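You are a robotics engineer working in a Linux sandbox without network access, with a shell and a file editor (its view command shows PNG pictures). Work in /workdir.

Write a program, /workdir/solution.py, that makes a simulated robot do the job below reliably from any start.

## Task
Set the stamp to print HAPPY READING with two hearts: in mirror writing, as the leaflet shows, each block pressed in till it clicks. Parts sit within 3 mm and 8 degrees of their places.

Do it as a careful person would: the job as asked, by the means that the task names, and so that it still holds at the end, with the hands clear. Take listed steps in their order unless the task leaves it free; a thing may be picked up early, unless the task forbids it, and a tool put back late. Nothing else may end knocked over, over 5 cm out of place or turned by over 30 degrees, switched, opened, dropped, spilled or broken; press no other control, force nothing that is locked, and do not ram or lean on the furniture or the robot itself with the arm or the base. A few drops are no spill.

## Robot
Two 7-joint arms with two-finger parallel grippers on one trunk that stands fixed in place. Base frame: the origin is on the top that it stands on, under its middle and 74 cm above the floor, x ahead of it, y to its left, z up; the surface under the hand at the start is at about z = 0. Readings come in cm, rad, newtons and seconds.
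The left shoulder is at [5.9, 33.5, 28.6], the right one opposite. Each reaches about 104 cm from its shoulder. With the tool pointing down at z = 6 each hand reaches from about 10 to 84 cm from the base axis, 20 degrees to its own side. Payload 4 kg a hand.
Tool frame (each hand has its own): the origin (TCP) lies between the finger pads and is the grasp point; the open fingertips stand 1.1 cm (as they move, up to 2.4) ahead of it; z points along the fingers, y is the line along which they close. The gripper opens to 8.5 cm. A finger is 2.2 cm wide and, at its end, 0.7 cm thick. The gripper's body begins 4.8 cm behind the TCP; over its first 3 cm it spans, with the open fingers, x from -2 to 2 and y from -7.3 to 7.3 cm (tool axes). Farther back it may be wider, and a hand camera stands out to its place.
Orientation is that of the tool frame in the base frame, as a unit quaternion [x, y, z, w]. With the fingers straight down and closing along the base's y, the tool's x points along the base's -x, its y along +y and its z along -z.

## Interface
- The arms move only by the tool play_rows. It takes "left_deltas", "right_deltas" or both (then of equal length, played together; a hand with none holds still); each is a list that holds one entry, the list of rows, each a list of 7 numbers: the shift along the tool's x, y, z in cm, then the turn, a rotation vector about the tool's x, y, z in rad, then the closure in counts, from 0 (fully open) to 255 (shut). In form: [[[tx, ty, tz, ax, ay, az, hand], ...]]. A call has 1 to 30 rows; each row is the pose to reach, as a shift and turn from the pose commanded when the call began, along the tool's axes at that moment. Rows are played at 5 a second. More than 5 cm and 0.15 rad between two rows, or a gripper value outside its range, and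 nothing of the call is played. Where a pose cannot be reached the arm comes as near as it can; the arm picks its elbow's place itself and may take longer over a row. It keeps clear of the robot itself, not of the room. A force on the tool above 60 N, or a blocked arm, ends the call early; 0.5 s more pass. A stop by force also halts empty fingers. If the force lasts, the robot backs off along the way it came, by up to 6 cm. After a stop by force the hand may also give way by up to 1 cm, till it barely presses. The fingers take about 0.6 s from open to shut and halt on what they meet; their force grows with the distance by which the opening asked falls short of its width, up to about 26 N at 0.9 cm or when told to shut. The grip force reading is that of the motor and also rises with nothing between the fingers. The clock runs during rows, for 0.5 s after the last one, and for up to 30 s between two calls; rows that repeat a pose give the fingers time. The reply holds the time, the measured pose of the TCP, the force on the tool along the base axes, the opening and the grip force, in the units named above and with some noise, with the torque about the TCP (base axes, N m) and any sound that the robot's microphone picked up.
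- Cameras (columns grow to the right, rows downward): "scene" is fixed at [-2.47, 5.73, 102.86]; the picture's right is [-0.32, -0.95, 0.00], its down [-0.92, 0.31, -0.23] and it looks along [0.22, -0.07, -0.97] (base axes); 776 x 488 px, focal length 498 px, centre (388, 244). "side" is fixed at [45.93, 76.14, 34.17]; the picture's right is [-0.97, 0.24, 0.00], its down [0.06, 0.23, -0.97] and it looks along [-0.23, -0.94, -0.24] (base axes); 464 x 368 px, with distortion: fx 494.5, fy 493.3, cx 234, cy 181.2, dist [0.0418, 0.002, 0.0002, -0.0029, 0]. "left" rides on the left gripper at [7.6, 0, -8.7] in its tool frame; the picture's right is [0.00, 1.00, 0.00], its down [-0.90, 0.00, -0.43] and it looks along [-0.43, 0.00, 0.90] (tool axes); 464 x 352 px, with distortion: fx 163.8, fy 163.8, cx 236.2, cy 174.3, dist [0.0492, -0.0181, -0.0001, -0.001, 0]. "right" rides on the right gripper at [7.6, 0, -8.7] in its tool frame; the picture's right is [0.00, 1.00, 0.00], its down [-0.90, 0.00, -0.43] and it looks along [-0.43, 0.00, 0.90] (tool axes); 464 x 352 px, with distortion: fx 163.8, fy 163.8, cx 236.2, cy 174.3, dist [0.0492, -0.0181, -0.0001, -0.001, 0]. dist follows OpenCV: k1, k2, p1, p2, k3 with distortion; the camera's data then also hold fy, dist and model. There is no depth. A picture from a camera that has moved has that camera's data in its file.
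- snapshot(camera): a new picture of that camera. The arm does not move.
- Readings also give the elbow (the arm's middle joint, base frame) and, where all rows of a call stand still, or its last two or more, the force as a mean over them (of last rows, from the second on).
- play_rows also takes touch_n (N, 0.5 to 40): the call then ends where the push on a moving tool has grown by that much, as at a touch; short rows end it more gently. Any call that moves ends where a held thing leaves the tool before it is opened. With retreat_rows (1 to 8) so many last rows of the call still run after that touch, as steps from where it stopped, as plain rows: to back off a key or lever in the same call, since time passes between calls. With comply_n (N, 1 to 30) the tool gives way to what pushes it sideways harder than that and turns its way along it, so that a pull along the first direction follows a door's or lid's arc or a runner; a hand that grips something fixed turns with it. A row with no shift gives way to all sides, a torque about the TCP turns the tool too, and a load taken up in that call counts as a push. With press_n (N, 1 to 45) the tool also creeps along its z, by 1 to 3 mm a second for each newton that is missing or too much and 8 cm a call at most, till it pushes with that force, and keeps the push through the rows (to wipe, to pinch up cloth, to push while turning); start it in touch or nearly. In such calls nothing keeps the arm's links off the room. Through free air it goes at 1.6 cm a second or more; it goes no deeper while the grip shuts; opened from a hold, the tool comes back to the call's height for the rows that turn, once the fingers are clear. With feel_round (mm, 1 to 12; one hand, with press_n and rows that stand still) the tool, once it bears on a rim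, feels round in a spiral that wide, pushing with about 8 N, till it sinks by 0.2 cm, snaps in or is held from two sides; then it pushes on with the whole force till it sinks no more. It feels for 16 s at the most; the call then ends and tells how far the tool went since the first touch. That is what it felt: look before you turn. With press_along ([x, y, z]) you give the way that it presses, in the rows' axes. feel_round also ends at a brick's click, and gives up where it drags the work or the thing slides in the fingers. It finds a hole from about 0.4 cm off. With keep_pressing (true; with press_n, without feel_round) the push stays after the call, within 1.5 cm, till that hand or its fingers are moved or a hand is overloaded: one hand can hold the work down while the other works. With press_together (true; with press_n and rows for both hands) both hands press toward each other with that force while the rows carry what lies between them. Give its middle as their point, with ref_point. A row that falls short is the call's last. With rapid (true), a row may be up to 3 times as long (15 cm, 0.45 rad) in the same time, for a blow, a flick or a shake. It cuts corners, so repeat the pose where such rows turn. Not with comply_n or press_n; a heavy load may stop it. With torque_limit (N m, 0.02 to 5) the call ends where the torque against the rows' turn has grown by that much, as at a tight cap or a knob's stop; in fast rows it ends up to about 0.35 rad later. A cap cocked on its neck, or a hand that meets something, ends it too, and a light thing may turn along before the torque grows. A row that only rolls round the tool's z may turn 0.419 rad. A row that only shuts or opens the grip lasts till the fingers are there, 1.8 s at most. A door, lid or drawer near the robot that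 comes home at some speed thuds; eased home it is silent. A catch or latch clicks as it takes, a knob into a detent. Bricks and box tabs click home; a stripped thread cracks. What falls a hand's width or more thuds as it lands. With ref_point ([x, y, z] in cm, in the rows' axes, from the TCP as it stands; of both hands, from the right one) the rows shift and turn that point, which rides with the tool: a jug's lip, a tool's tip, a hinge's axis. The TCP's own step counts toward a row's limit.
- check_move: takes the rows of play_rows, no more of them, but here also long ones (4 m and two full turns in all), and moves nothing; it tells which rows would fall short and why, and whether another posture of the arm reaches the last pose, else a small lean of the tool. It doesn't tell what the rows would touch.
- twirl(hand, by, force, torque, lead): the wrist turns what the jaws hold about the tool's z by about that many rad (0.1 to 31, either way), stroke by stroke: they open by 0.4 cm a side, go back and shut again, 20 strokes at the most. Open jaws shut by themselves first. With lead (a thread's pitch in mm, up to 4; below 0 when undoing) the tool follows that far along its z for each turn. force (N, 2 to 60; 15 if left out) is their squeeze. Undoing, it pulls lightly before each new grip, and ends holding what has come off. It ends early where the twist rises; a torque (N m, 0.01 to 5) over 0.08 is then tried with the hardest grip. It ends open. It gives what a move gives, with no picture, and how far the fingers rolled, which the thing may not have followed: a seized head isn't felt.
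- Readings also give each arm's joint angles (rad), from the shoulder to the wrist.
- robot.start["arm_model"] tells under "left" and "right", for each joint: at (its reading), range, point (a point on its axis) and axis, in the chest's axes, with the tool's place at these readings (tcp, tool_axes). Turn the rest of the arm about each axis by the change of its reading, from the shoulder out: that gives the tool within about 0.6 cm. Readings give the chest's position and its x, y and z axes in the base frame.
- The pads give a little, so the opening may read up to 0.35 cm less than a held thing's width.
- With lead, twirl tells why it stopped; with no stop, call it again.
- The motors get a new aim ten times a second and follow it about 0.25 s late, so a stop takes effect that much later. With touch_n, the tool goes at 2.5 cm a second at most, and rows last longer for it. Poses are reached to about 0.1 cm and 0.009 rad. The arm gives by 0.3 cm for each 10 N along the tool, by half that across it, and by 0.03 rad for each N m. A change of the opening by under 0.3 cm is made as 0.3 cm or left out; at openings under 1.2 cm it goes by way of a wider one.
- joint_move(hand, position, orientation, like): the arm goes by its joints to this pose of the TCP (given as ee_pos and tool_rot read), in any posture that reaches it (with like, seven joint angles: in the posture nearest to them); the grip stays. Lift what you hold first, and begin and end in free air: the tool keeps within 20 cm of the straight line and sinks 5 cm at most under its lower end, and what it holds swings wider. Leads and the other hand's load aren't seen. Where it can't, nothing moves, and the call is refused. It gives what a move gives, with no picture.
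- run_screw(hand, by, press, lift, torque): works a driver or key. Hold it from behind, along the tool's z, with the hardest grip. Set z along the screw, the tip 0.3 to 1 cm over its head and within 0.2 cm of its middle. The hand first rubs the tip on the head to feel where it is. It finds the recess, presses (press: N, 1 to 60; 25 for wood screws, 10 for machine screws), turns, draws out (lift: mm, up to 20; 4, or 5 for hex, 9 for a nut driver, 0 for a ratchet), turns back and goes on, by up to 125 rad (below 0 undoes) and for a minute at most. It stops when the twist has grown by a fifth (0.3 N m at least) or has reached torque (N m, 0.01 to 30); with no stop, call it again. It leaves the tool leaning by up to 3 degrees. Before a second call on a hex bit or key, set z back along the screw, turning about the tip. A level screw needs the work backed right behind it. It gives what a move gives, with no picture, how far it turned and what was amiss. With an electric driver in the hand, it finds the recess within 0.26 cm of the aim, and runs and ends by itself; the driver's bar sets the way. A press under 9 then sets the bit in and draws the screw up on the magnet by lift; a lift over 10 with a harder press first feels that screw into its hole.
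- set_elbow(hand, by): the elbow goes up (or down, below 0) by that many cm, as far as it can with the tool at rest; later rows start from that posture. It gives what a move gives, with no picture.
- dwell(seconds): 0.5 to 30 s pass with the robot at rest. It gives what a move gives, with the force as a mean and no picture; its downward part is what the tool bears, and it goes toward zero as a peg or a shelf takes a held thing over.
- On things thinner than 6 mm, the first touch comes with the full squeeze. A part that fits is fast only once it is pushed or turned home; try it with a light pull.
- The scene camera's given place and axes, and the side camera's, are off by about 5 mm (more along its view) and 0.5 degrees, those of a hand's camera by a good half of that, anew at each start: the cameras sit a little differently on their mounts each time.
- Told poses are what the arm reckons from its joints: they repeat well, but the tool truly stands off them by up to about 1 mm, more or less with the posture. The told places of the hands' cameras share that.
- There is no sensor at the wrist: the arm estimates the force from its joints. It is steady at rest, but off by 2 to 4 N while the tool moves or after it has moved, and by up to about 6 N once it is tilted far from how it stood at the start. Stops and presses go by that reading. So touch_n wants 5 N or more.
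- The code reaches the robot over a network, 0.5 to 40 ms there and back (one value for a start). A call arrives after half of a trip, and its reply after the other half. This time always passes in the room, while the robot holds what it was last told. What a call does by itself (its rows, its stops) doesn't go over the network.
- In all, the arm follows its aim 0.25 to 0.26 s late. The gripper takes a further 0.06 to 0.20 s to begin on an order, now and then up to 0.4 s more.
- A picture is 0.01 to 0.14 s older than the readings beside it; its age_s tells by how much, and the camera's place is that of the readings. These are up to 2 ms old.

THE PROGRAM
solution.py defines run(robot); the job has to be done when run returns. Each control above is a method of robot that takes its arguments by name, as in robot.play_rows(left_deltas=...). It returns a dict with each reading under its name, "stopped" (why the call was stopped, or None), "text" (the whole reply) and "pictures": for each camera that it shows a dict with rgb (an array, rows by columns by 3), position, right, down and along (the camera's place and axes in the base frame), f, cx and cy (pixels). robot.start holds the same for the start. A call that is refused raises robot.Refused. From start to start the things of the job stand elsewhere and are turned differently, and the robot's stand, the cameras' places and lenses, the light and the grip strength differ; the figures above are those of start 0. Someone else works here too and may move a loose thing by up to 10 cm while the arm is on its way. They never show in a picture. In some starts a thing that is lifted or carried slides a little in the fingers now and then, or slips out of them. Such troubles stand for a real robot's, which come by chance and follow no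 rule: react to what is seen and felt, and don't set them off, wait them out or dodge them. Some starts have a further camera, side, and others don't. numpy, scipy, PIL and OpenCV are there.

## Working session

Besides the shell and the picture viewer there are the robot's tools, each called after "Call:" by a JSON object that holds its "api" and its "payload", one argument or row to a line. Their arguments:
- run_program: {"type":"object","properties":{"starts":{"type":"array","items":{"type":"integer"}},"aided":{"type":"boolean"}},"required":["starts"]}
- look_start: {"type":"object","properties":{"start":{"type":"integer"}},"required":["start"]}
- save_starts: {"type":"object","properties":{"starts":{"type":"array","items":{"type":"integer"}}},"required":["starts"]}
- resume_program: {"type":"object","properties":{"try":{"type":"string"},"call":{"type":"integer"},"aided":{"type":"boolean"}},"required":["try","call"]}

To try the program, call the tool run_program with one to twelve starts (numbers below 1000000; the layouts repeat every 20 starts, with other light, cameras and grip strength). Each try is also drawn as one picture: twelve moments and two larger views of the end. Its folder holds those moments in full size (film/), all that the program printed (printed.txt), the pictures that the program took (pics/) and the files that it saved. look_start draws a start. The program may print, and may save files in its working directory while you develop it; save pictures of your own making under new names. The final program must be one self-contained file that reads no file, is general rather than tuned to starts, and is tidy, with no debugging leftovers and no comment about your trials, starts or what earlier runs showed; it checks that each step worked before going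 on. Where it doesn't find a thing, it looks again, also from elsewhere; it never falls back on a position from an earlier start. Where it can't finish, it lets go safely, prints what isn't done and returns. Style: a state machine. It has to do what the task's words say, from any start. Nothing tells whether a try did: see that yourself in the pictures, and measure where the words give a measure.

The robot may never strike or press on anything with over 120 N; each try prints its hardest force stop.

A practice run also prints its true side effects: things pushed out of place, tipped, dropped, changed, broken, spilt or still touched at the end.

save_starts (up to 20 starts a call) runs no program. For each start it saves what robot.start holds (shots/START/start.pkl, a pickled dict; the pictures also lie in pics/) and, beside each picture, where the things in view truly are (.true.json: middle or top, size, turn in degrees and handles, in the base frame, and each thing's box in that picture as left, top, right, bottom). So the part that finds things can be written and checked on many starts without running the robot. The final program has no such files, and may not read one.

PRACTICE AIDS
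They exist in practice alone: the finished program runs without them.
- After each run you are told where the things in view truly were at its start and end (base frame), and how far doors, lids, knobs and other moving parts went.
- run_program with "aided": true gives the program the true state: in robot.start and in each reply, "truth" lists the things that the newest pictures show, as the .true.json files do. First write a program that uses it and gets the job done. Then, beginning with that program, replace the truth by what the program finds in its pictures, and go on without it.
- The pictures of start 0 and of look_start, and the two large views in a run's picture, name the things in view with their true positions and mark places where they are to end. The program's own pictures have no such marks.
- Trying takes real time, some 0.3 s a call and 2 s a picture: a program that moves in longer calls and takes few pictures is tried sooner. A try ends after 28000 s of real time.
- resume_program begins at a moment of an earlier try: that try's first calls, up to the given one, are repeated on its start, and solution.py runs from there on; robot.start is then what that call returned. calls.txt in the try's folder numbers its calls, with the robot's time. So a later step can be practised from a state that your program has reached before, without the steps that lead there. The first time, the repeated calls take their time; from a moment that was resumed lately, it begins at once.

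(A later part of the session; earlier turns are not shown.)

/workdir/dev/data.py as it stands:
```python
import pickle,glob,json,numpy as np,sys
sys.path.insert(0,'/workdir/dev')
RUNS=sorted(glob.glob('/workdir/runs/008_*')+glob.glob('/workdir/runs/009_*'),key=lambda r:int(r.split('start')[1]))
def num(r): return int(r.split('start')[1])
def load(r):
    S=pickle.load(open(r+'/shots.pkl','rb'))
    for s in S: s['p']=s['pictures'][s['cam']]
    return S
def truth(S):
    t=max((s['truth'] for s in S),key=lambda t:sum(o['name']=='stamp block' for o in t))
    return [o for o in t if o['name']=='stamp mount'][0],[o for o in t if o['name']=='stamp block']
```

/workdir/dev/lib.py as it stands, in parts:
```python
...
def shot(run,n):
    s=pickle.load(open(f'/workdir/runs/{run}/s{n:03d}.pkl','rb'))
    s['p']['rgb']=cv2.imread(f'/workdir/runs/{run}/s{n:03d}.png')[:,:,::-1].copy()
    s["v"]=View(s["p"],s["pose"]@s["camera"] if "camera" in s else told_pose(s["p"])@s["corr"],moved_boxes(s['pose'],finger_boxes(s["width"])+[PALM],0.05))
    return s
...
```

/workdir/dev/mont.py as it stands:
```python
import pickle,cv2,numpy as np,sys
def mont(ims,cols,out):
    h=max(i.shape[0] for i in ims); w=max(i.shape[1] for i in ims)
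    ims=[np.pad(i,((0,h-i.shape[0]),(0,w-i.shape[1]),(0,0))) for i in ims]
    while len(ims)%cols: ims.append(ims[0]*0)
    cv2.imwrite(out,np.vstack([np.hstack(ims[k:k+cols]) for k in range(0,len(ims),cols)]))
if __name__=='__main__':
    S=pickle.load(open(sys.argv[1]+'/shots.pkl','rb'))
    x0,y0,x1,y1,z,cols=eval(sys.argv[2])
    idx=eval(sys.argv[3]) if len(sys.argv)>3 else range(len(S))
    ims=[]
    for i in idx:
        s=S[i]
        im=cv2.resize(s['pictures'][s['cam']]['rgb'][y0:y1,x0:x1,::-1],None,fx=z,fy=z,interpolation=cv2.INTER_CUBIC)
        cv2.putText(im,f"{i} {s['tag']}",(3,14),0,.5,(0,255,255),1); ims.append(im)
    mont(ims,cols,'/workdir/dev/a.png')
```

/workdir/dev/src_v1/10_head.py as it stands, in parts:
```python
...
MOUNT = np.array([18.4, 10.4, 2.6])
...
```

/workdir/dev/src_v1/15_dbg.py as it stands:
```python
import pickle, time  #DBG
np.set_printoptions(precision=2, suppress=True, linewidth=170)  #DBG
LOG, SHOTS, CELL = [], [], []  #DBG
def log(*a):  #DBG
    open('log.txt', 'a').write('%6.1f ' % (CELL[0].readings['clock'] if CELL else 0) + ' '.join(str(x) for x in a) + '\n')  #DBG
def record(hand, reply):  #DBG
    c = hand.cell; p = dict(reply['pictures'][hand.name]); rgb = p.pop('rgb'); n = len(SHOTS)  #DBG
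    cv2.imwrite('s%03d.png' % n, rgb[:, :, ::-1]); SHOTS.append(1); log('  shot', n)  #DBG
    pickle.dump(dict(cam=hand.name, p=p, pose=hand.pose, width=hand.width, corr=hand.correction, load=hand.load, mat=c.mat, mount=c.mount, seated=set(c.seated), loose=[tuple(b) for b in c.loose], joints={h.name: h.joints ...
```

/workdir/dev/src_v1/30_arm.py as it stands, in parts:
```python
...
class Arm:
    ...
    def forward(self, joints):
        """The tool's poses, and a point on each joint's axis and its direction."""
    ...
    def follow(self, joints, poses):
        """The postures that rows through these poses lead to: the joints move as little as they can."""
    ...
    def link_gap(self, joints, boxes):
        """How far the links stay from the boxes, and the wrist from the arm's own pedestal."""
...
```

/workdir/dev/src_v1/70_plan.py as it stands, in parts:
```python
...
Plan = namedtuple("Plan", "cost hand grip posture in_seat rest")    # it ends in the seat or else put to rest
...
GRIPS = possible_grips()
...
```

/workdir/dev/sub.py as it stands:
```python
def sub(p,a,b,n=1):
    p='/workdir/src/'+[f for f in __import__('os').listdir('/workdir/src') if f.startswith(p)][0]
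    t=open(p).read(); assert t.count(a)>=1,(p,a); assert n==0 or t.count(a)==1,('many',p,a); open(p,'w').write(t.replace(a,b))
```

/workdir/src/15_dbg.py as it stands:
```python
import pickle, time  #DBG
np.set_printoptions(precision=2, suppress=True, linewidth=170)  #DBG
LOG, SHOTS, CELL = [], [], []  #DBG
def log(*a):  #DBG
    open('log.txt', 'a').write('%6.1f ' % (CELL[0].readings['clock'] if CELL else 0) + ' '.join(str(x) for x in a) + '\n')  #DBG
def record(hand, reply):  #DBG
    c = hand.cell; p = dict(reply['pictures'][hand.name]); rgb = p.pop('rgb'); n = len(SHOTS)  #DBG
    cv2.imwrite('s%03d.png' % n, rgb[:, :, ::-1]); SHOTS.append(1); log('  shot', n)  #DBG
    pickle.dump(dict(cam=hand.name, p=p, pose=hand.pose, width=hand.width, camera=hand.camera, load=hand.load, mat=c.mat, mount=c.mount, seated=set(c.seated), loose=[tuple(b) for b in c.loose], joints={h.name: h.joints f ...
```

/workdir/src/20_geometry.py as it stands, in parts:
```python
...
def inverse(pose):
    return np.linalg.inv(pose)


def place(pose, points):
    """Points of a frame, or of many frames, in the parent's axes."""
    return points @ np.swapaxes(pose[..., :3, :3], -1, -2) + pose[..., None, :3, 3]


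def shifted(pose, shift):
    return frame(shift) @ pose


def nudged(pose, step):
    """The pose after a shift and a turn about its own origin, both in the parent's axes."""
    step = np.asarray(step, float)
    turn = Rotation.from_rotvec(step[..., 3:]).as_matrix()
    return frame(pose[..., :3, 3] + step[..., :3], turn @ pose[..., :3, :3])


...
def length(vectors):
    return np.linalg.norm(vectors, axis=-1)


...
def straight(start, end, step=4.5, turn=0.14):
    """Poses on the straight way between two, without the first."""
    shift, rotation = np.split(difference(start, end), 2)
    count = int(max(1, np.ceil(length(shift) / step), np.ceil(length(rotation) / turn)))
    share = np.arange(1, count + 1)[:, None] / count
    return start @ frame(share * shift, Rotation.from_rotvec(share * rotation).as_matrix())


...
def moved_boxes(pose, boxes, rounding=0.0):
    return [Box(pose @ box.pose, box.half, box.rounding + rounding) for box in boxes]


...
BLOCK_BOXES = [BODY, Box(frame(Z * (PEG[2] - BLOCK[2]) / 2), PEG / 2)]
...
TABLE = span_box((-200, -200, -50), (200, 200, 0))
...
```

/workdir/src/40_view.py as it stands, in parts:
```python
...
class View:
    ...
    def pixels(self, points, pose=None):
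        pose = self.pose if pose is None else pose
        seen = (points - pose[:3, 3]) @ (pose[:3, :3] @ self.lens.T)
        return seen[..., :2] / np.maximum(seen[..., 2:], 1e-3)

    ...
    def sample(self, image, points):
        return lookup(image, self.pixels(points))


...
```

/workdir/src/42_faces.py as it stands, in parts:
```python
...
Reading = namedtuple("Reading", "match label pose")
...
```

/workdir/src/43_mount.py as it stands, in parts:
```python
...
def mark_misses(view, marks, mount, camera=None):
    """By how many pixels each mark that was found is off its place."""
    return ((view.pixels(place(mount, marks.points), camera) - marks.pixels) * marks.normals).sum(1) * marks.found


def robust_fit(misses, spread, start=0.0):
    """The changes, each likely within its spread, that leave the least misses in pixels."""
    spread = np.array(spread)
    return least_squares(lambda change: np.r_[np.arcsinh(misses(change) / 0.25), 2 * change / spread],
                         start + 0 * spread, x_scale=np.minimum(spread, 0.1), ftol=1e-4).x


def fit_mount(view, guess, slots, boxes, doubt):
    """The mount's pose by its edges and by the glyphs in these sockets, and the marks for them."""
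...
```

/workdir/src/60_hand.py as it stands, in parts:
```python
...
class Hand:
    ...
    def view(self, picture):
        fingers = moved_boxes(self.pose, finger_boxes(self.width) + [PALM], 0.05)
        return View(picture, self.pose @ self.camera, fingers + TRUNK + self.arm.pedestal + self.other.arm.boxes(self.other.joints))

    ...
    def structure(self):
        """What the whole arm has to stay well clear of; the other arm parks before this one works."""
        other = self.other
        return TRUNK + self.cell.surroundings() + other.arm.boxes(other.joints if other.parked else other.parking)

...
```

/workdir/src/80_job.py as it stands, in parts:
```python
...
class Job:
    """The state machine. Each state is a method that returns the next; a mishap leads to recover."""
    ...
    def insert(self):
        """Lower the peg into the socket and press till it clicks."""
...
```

View /workdir/dev/a.png

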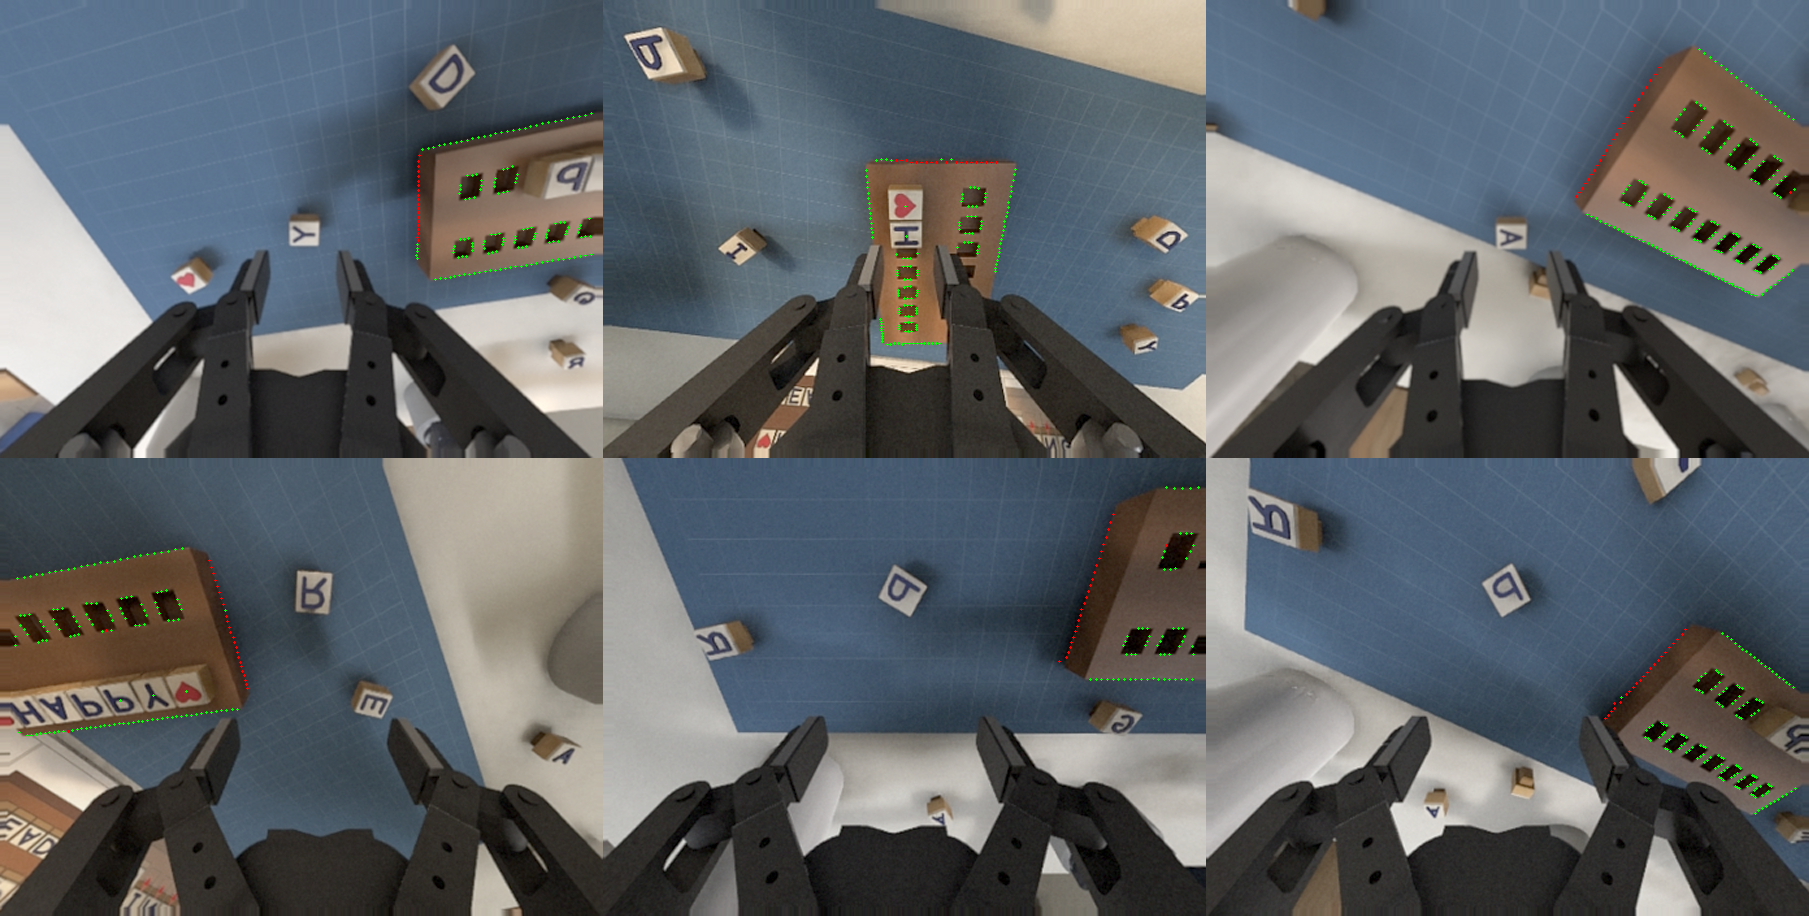

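```bash
cd /workdir && cat > /tmp/t8.py <<'E'
exec(open('/workdir/dev/lib.py').read())
from collections import defaultdict
R=defaultdict(list)
for run in sorted(glob.glob('runs/012_*')):
  run=run[5:]
  for n in range(6,min(45,len(glob.glob(f'runs/{run}/s*.pkl')))):
    s=shot(run,n); v=s['v']; held=[] if s['load'] is None else moved_boxes(s['pose']@s['load'],BLOCK_BOXES,.3)
    pose,marks=fit_mount(v,s['mount'],s['seated'],held,1)
    inner=~(np.abs(marks.points[:,:2])>MOUNT[:2]/2-.01).any(1)
    if (inner&marks.found).sum()<100 or length(v.eye-pose[:3,3])>24: continue
    m2=marks._replace(found=marks.found&inner)
    ch=robust_fit(lambda c:mark_misses(v,m2,nudged(pose,c)),[.4,.4,.08,.003,.003,.05]); pose=nudged(pose,ch)
    e=mark_misses(v,marks,pose)
    out=np.sign(marks.points*(np.abs(marks.points)>MOUNT/2-.01))*[1,1,0]
    sc=((v.pixels(place(pose,marks.points+.1*out))-v.pixels(place(pose,marks.points)))*marks.normals).sum(1)/.1
    eye=place(inverse(pose),v.eye[None])[0]
    for ax in (0,1):
      for sg in (1,-1):
        k=(out[:,ax]==sg)&marks.found
        if k.sum()>8:
            low=marks.points[k,2].mean()<-1
            R[ax,low].append((np.median(-e[k]/sc[k]),(eye[ax]*sg-MOUNT[ax]/2)/(eye[2]+2.6*low)))
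for k in sorted(R):
    a=np.array(R[k]); print(k,len(a),'outward offset cm',np.percentile(a[:,0],[5,25,50,75,95]),'slope',np.polyfit(a[:,1],a[:,0],1))
E
python3 /tmp/t8.py
```

```text
(0, np.False_) 67 outward offset cm [-0.033 -0.02  -0.01  -0.     0.02 ] slope [ 0.002 -0.009]
(0, np.True_) 9 outward offset cm [-0.104 -0.039 -0.028 -0.017  0.003] slope [-0.238 -0.007]
(1, np.False_) 110 outward offset cm [-0.026 -0.017 -0.012 -0.005  0.009] slope [ 0.006 -0.008]
(1, np.True_) 13 outward offset cm [-0.224 -0.181 -0.105 -0.077  0.147] slope [ 0.012 -0.102]
```

```bash
cd /workdir && python3 - <<'E'
import sys; sys.path.insert(0,'dev')
from sub import sub
sub('43','''Marks = namedtuple("Marks", "points pixels normals found")      # points of the mount, and where a picture shows them''','''Marks = namedtuple("Marks", "points pixels normals weights")    # points of the mount, and where a picture shows them''')
sub('43','''    points, normals = points[shown], normals[shown]
''','''    points, normals, trust = points[shown], normals[shown], np.where(wall_shows[shown], 0.25, 1)
''')
sub('43','''                 strength > 0.12 * length(view.sample(view.rgb, found)))''','''                 trust * (strength > 0.12 * length(view.sample(view.rgb, found))))''')
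sub('43','''    """By how many pixels each mark that was found is off its place."""
    return ((view.pixels(place(mount, marks.points), camera) - marks.pixels) * marks.normals).sum(1) * marks.found''','''    """By how many pixels each mark is off its place, times its weight; one that was not found has none."""
    return ((view.pixels(place(mount, marks.points), camera) - marks.pixels) * marks.normals).sum(1) * marks.weights''')
sub('43','agreeing = marks.found & (','agreeing = (marks.weights > 0) & (')
sub('43','[found.found]','[found.weights > 0]')
E
sed -i 's/marks.found/marks.weights>0/' dev/lib.py
cat >> src/15_dbg.py <<'E'
def dump(job, why):  #DBG
    plain = lambda o, skip: {k: v for k, v in vars(o).items() if k not in skip}  #DBG
    cell = plain(job.cell, ('blue',)); cell['readings'] = {k: v for k, v in cell['readings'].items() if k != 'pictures'}; cell['loose'] = [tuple(b) for b in cell['loose']]  #DBG
    plan = job.plan and (job.plan.hand.name, [g is job.plan.grip for g in GRIPS].index(True), job.plan.posture, job.plan.in_seat, job.plan.rest)  #DBG
    SHOTS_D.append(1); log('  dump', len(SHOTS_D))  #DBG
    pickle.dump(dict(why=why, cell=cell, hands={h.name: plain(h, ('robot', 'cell', 'arm', 'other')) for h in job.hands}, hand=job.hand.name, slot=job.slot, block=job.block and tuple(job.block), plan=plan, start={k: v for k, v in job.robot.start.items() if k != 'pictures'}), open('d%02d.pkl' % len(SHOTS_D), 'wb'))  #DBG
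SHOTS_D = []  #DBG
E
python3 - <<'E'
import sys; sys.path.insert(0,'/workdir/dev')
from sub import sub
sub('80',"log('MISHAP', mishap)  #DBG","log('MISHAP', mishap); dump(self, f'{state.__name__}: {mishap}')  #DBG")
E
cat >> dev/lib.py <<'E'
class FakeRobot:
    class Refused(Exception): pass
    def __init__(s,start): s.start=start
def mkjob(layout):
    return Job(FakeRobot(pickle.load(open(f'/workdir/shots/{layout%20}/start.pkl','rb'))))
def undump(run,n):
    d=pickle.load(open(f'/workdir/runs/{run}/d{n:02d}.pkl','rb'))
    st=dict(d['start']); st['pictures']=pickle.load(open('/workdir/shots/0/start.pkl','rb'))['pictures']
    j=Job(FakeRobot(st)); vars(j.cell).update(d['cell']); j.cell.loose=[Reading(*b) for b in j.cell.loose]
    H={h.name:h for h in j.hands}
    for k,h in H.items(): vars(h).update(d['hands'][k])
    j.hand=H[d['hand']]; j.slot=d['slot']
    if d['block']: j.block=next((b for b in j.cell.loose if np.allclose(b.pose,d['block'][2])),Reading(*d['block']))
    if d['plan']: p=d['plan']; j.plan=Plan(0,H[p[0]],GRIPS[p[1]],*p[2:])
    print(d['why']); return j
log=lambda *a:print(*a)
E
cat > /tmp/t9.py <<'E'
exec(open('/workdir/dev/lib.py').read())
for run,n in (('012_start2',47),('012_start3',25),('012_start1',57),('012_start1',61)):
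    s=shot(run,n); print(run,s['pose'][:3,3],s['joints'])
j=mkjob(2); print(j.hands[1].arm.limits.T, j.hands[0].parking, j.hands[1].parking)
E
python3 /tmp/t9.py; grep -E "play_rows|joint_move" runs/012_start1/calls.txt | grep -c joint_move;  grep -c joint_move runs/01[12]*/calls.txt
```

```text
012_start2 [24.81 28.68  8.93] {'right': array([ 1.344,  0.997,  0.171,  0.955, -0.15 ,  1.203, -0.101]), 'left': array([ 0.581, -0.115,  0.689,  1.398,  0.07 ,  1.827, -0.227])}
012_start3 [20.33 38.52  7.78] {'right': array([ 0.984,  1.295, -0.73 ,  0.628,  0.188,  1.22 ,  1.36 ]), 'left': array([ 0.689, -0.124,  0.778,  1.396,  0.084,  1.833, -0.241])}
012_start1 [38.24 -2.82  7.88] {'left': array([ 0.696,  1.026, -0.792,  1.431,  0.995,  1.504,  0.344]), 'right': array([-0.082, -0.072,  0.124,  1.386,  0.012,  1.824, -0.841])}
012_start1 [40.69 17.47  6.97] {'left': array([ 0.487,  1.042,  0.862,  1.742, -1.04 ,  1.66 , -0.024]), 'right': array([-0.082, -0.072,  0.122,  1.386,  0.012,  1.824, -0.843])}
[[-3.054 -2.199 -3.054  0.035 -3.054 -2.042 -3.054]
 [ 3.054  2.199  3.054  2.531  3.054  2.042  3.054]] [-0.223 -0.065  0.     1.38  -0.     1.827 -2.918] [-0.223 -0.066  0.     1.38  -0.     1.827 -2.918]
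6
runs/011_start11/calls.txt:6
runs/012_start0/calls.txt:8
runs/012_start1/calls.txt:6
runs/012_start2/calls.txt:3
runs/012_start3/calls.txt:0
runs/012_start4/calls.txt:11
runs/012_start5/calls.txt:3
```

```bash
cd /workdir && cat >> dev/lib.py <<'E'
def setarm(h,joints):
    pose=h.arm.forward(np.array(joints)[None])[0][0]
    h.cell.readings.update({h.name+'_joint angles':joints,h.name+'_ee_pos':pose[:3,3],h.name+'_tool_rot':Rotation.from_matrix(pose[:3,:3]).as_quat()}); h.aim=pose
def from_shot(run,n):
    s=shot(run,n); j=mkjob(int(run.split('start')[1])); c=j.cell
    c.mat,c.mount,c.seated,c.loose=s['mat'],s['mount'],s['seated'],[Reading(*b) for b in s['loose']]
    for h in j.hands:
        setarm(h,s['joints'][h.name])
        if h.name==s['cam']: j.hand=h
    return j,s
E
cat > /tmp/t9.py <<'E'
exec(open('/workdir/dev/lib.py').read())
for run,n in (('012_start2',47),('012_start3',25)):
    j,s=from_shot(run,n); h=j.hand
    print(run,h.other.parked,h.other.pose[:3,3])
    for dz in (-4.5,-2,0,3,7,12):
        q=h.arm.follow(h.joints,straight(h.aim,shifted(h.aim,dz*Z),2.0))[-1:]
        print(dz,q[0],[round(float(h.arm.link_gap(q,[b])[0]),1) for b in h.structure()+[TABLE]])
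E
python3 /tmp/t9.py
```

```text
012_start2 True [33.039 38.972 47.646]
-4.5 [ 1.344  1.05   0.166  0.992 -0.157  1.113 -0.096] [8.0, 8.0, 8.0, 8.0, 8.0, 8.0, 7.2, 7.2, 8.0, 8.0, 5.5, 8.0]
-2 [ 1.344  1.02   0.169  0.974 -0.153  1.162 -0.099] [8.0, 8.0, 8.0, 8.0, 8.0, 8.0, 7.2, 7.2, 8.0, 8.0, 3.5, 8.0]
0 [ 1.344  0.997  0.171  0.955 -0.15   1.203 -0.101] [8.0, 8.0, 8.0, 8.0, 8.0, 8.0, 7.2, 7.2, 8.0, 8.0, 1.5, 8.0]
3 [ 1.343  0.967  0.174  0.919 -0.146  1.269 -0.105] [8.0, 8.0, 8.0, 8.0, 8.0, 8.0, 7.2, 7.2, 8.0, 8.0, 0.5, 8.0]
7 [ 1.341  0.935  0.177  0.855 -0.142  1.364 -0.111] [8.0, 8.0, 8.0, 8.0, 8.0, 8.0, 7.2, 8.0, 8.0, 7.5, -0.5, 8.0]
12 [ 1.336  0.91   0.181  0.745 -0.139  1.498 -0.118] [8.0, 8.0, 8.0, 8.0, 8.0, 8.0, 8.0, 8.0, 8.0, 4.5, -0.5, 8.0]
012_start3 True [33.042 39.031 47.678]
-4.5 [ 0.98   1.353 -0.724  0.649  0.196  1.153  1.387] [8.0, 8.0, 8.0, 8.0, 8.0, 8.0, 8.0, 8.0, 8.0, 8.0, 8.0, 8.0]
-2 [ 0.981  1.319 -0.727  0.64   0.192  1.188  1.372] [8.0, 8.0, 8.0, 8.0, 8.0, 8.0, 8.0, 8.0, 8.0, 8.0, 7.5, 8.0]
0 [ 0.984  1.295 -0.73   0.628  0.188  1.22   1.36 ] [8.0, 8.0, 8.0, 8.0, 8.0, 8.0, 8.0, 8.0, 8.0, 8.0, 5.5, 8.0]
3 [ 0.991  1.262 -0.734  0.599  0.182  1.273  1.343] [8.0, 8.0, 8.0, 8.0, 8.0, 8.0, 8.0, 8.0, 8.0, 8.0, 2.5, 8.0]
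7 [ 1.005  1.225 -0.737  0.539  0.176  1.356  1.323] [8.0, 8.0, 8.0, 8.0, 8.0, 8.0, 8.0, 8.0, 8.0, 8.0, -1.5, 8.0]
12 [ 1.039  1.196 -0.738  0.416  0.171  1.485  1.301] [8.0, 8.0, 8.0, 8.0, 8.0, 8.0, 8.0, 8.0, 8.0, 4.5, -4.5, 8.0]
```

View /workdir/runs/012_start3/film.png

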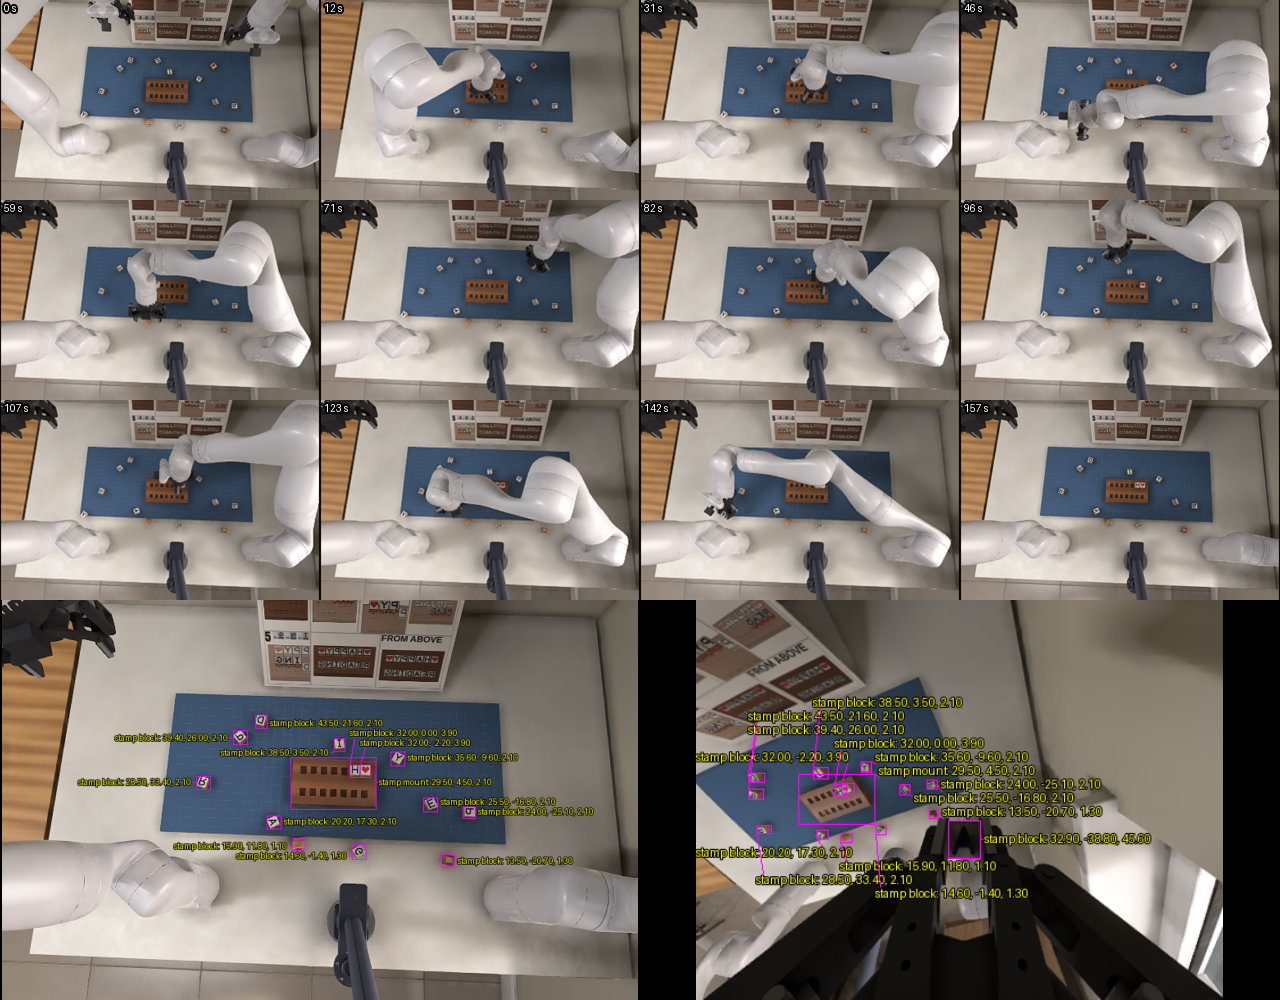

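```bash
cd /workdir && sed -n '/ 2[89][0-9]\..*choose/,/580.8/p' runs/012_start4/log.txt | grep -v -E "choose|recover|decide|carry" | cut -c1-110 | head -120;  grep -A3 -B8 "no way to take" runs/012_start0/log.txt | cut -c1-100; grep -B3 "no hand can" runs/012_start[14]/log.txt | cut -c1-100
```

```text
 562.0   body 0.81 tilt 90 [37.96 12.48  1.85]
 562.0   block None 0.81 [37.96 12.48  1.85]
 562.0 decide right 12
 562.0   plan right cost 15.8 stage angle 60 open 4.2
 562.0 approach right 12
 569.1   shot 85
 569.1   near 0.93 [-0.2  -0.11 -0.21] [-0.05  1.57 -0.05] z 2.05
 569.1 decide right 12
 569.1 MISHAP there is no way to take the block
 569.1 recover right 12
 571.4 choose right 12
 571.4 inspect right 12
runs/012_start1/log.txt-  48.0   search [ 7.   -9.75  1.8 ] 13 *A??YAHPPNE*?
runs/012_start1/log.txt-  48.0 choose right 0
runs/012_start1/log.txt-  48.0 search right 0
runs/012_start1/log.txt:  48.0 MISHAP no hand can look there
--
runs/012_start4/log.txt-  45.0   search [  7.75 -15.     1.8 ] 11 Y*DHI??REG?
runs/012_start4/log.txt-  45.0 choose right 0
runs/012_start4/log.txt-  45.0 search right 0
runs/012_start4/log.txt:  45.0 MISHAP no hand can look there
```

```bash
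cd /workdir && awk '$1>270 && $1<585' runs/012_start4/log.txt | grep -v -E "choose|recover|decide|carry|press z|steer|mount \[|held|shot" | cut -c1-100 | head -120; awk '$1>500 && $1<615' runs/012_start0/log.txt | grep -E "body|near|plan|put |shot" | cut -c1-100
```

```text
 271.9 inspect right 4
 274.1   block P 0.97 [35.    6.48  2.05]
 274.1   plan right cost 2.8 set angle 0 open 4.2
 274.1 approach right 4
 278.5   near 0.95 [-0.01 -0.02  0.  ] [ 0.    0.   -0.01] z 2.05
 278.5 grasp right 4
 282.8   width 2.32 off [ 0.03  0.04 -0.    0.    0.   -0.  ]
 291.5 align right 4
 293.7 insert right 4
 296.3   enter [ 0.03 -0.02 -0.42 -0.    0.    0.  ] lag 0.02 push -0.1
 299.9   >> heard: snap
 300.9   pressed [ 0.   -0.    0.06  0.    0.01  0.  ] 1
 302.7 confirm right 4
 302.7   seat 4 0.95 [0.01 0.01 0.01]
 302.7 inspect right 5
 307.2   block Y 0.97 [30.37 -2.98  2.05]
 307.2   plan right cost 4.0 set angle 0 open 4.2
 307.2 approach right 5
 312.7   near 0.95 [-0.03 -0.01  0.  ] [0. 0. 0.] z 2.05
 312.7 grasp right 5
 317.3   width 2.32 off [ 0.   -0.02  0.05  0.    0.   -0.  ]
 323.4 align right 5
 325.5 insert right 5
 328.1   enter [ 0.   -0.03 -0.72  0.    0.    0.01] lag 0.34 push 10.0
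 330.2   >> heard: snap
 330.2   felt [-0.02  0.03 -0.09  0.01 -0.   -0.  ]
 330.2   pressed [-0.02  0.03 -0.09  0.01 -0.   -0.  ] 1
 332.0 confirm right 5
 332.0   seat 5 0.94 [0.01 0.01 0.02]
 332.0 inspect right 6
 337.0 inspect right 6
 345.0   body 0.94 tilt 90 [ 9.37 16.02  1.15]
 345.0   block None 0.94 [ 9.37 16.02  1.15]
 345.0   plan right cost 16.0 stage angle -30 open 4.0
 345.0 approach right 6
 345.0 MISHAP the right hand has no free way
 345.0 inspect right 6
 353.3   body 0.94 tilt 90 [ 9.36 16.01  1.15]
 353.3   block None 0.94 [ 9.36 16.01  1.15]
 353.3   plan right cost 16.7 stage angle -45 open 4.0
 353.3 approach right 6
 353.3 MISHAP the right hand has no free way
 353.3 inspect right 6
 361.4   body 0.94 tilt 90 [ 9.38 16.01  1.15]
 361.4   block None 0.94 [ 9.38 16.01  1.15]
 361.4   plan right cost 16.8 stage angle 45 open 4.0
 361.4 approach right 6
 361.4 MISHAP the right hand has no free way
 361.4 inspect right 6
 369.6   body 0.94 tilt 90 [ 9.37 16.01  1.15]
 369.6   block None 0.94 [ 9.37 16.01  1.15]
 369.6   plan right cost 17.6 stage angle -30 open 4.0
 369.6 approach right 6
 369.6 MISHAP the right hand has no free way
 369.6 inspect right 6
 377.7   body 0.94 tilt 90 [ 9.36 15.99  1.15]
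 377.7   block None 0.94 [ 9.36 15.99  1.15]
 377.7   plan right cost 17.8 stage angle 60 open 4.0
 377.7 approach right 6
 388.6   near 0.79 [ 0.01  0.   -0.02] [0. 0. 0.] z 1.15
 388.6 grasp right 6
 393.4   width 0.00 off [-0.    0.05 -0.02  0.    0.    0.  ]
 393.4 MISHAP the fingers did not close on the block
 394.6 inspect right 6
 400.1 inspect right 6
 417.1   body 0.88 tilt 90 [ 4.48 22.9   1.15]
 426.0   body 0.91 tilt 90 [ 4.49 22.88  1.15]
 426.0   block None 0.91 [ 4.49 22.88  1.15]
 426.0   plan right cost 16.6 stage angle -30 open 4.0
 426.0 approach right 6
 426.0 MISHAP the right hand has no free way
 429.8 inspect right 6
 435.3   body 0.87 tilt 90 [ 4.5  22.9   1.15]
 441.3   body 0.91 tilt 90 [ 4.51 22.89  1.15]
 441.3   block None 0.91 [ 4.51 22.89  1.15]
 441.3   plan right cost 16.7 stage angle -45 open 4.0
 441.3 approach right 6
 441.3 MISHAP the right hand has no free way
 444.9 inspect right 6
 451.6   body 0.88 tilt 90 [ 4.5  22.89  1.15]
 460.6   body 0.91 tilt 90 [ 4.5  22.87  1.15]
 460.6   block None 0.91 [ 4.5  22.87  1.15]
 460.6   plan right cost 16.7 stage angle 45 open 4.0
 460.6 approach right 6
 460.6 MISHAP the right hand has no free way
 464.1 inspect right 6
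 475.6   body 0.87 tilt 90 [ 4.51 22.92  1.15]
 478.8   body 0.86 tilt 90 [ 4.51 22.91  1.15]
 478.8   block None 0.86 [ 4.51 22.91  1.15]
 478.8   plan right cost 17.1 stage angle 60 open 4.0
 478.8 approach right 6
 490.7   near 0.92 [0. 0. 0.] [ 0. -0. -0.] z 1.15
 490.7   plan right cost 28.4 stage angle 60 open 4.0
 490.7 approach right 6
 493.9   near 0.92 [0. 0. 0.] [0. 0. 0.] z 1.15
 493.9 grasp right 6
 498.0   width 2.07 off [-0.04 -0.03 -0.03  0.   -0.    0.  ]
 498.9 put_down right 6
 504.5   put [27.    0.5   1.95] short 0.03 push -2.4
 506.5 inspect right 6
 513.0   body 0.95 tilt 90 [26.98  0.48  1.95]
 513.0   block None 0.95 [26.98  0.48  1.95]
 513.0   plan right cost 15.5 stage angle 45 open 4.0
 513.0 approach right 6
 519.8   near 0.79 [-0.    0.    0.01] [ 0.   -0.01 -0.  ] z 1.95
 519.8 grasp right 6
 524.2   width 2.12 off [ 0.01  0.01  0.05 -0.   -0.    0.  ]
 524.9 put_down right 6
 540.1   put [27.    0.5   2.05] short 0.08 push 1.6
 542.1 inspect right 6
 544.9   block * 0.98 [27.06  0.51  2.05]
 544.9   plan right cost 3.1 set angle 0 open 4.2
 544.9 approach right 6
 551.0   near 0.98 [-0.01 -0.02  0.  ] [ 0.    0.   -0.01] z 2.05
 551.0 grasp right 6
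 555.5   width 2.28 off [ 0.03 -0.01  0.02  0.    0.   -0.  ]
 560.2 align right 6
 562.3 insert right 6
 565.0   enter [ 0.05  0.   -0.33  0.   -0.    0.  ] lag -0.03 push 0.8
 566.8   >> heard: snap
 500.5   shot 74
 500.5   near 0.94 [ 0.03 -0.02  0.  ] [ 0.    0.   -0.01] z 2.05
 508.7   shot 75
 511.0   shot 76
 519.4   shot 77
 524.2   shot 78
 534.0   shot 79
 534.0   body 0.97 tilt 60 [ 15.58 -39.44   1.19]
 534.0   plan right cost 25.7 stage angle -105 open 4.2
 538.7   shot 80
 538.7   near 0.93 [ 0.01 -0.01  0.01] [-0.01 -0.    0.01] z 1.19
 548.0   shot 81
 551.2   put [38.   12.5   1.85] short 0.01 push -0.2
 555.0   shot 82
 557.5   shot 83
 557.5   body 0.82 tilt 76 [37.82 12.67  1.49]
 562.0   shot 84
 562.0   body 0.81 tilt 90 [37.96 12.48  1.85]
 562.0   plan right cost 15.8 stage angle 60 open 4.2
 569.1   shot 85
 569.1   near 0.93 [-0.2  -0.11 -0.21] [-0.05  1.57 -0.05] z 2.05
 577.7   shot 86
 581.2   shot 87
 581.2   body 0.94 tilt 90 [37.99 12.51  1.85]
 581.2   plan right cost 17.8 stage angle 60 open 4.2
 586.1   shot 88
 586.1   near 0.93 [0.   0.   0.02] [-0.  0.  0.] z 1.85
 595.4   shot 89
 598.7   put [38.   12.5   2.05] short 0.13 push 1.7
 603.5   shot 90
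 603.5   plan right cost 2.0 set angle 0 open 4.2
 608.2   shot 91
 608.2   near 0.97 [0.02 0.   0.  ] [ 0.  0. -0.] z 2.05
```

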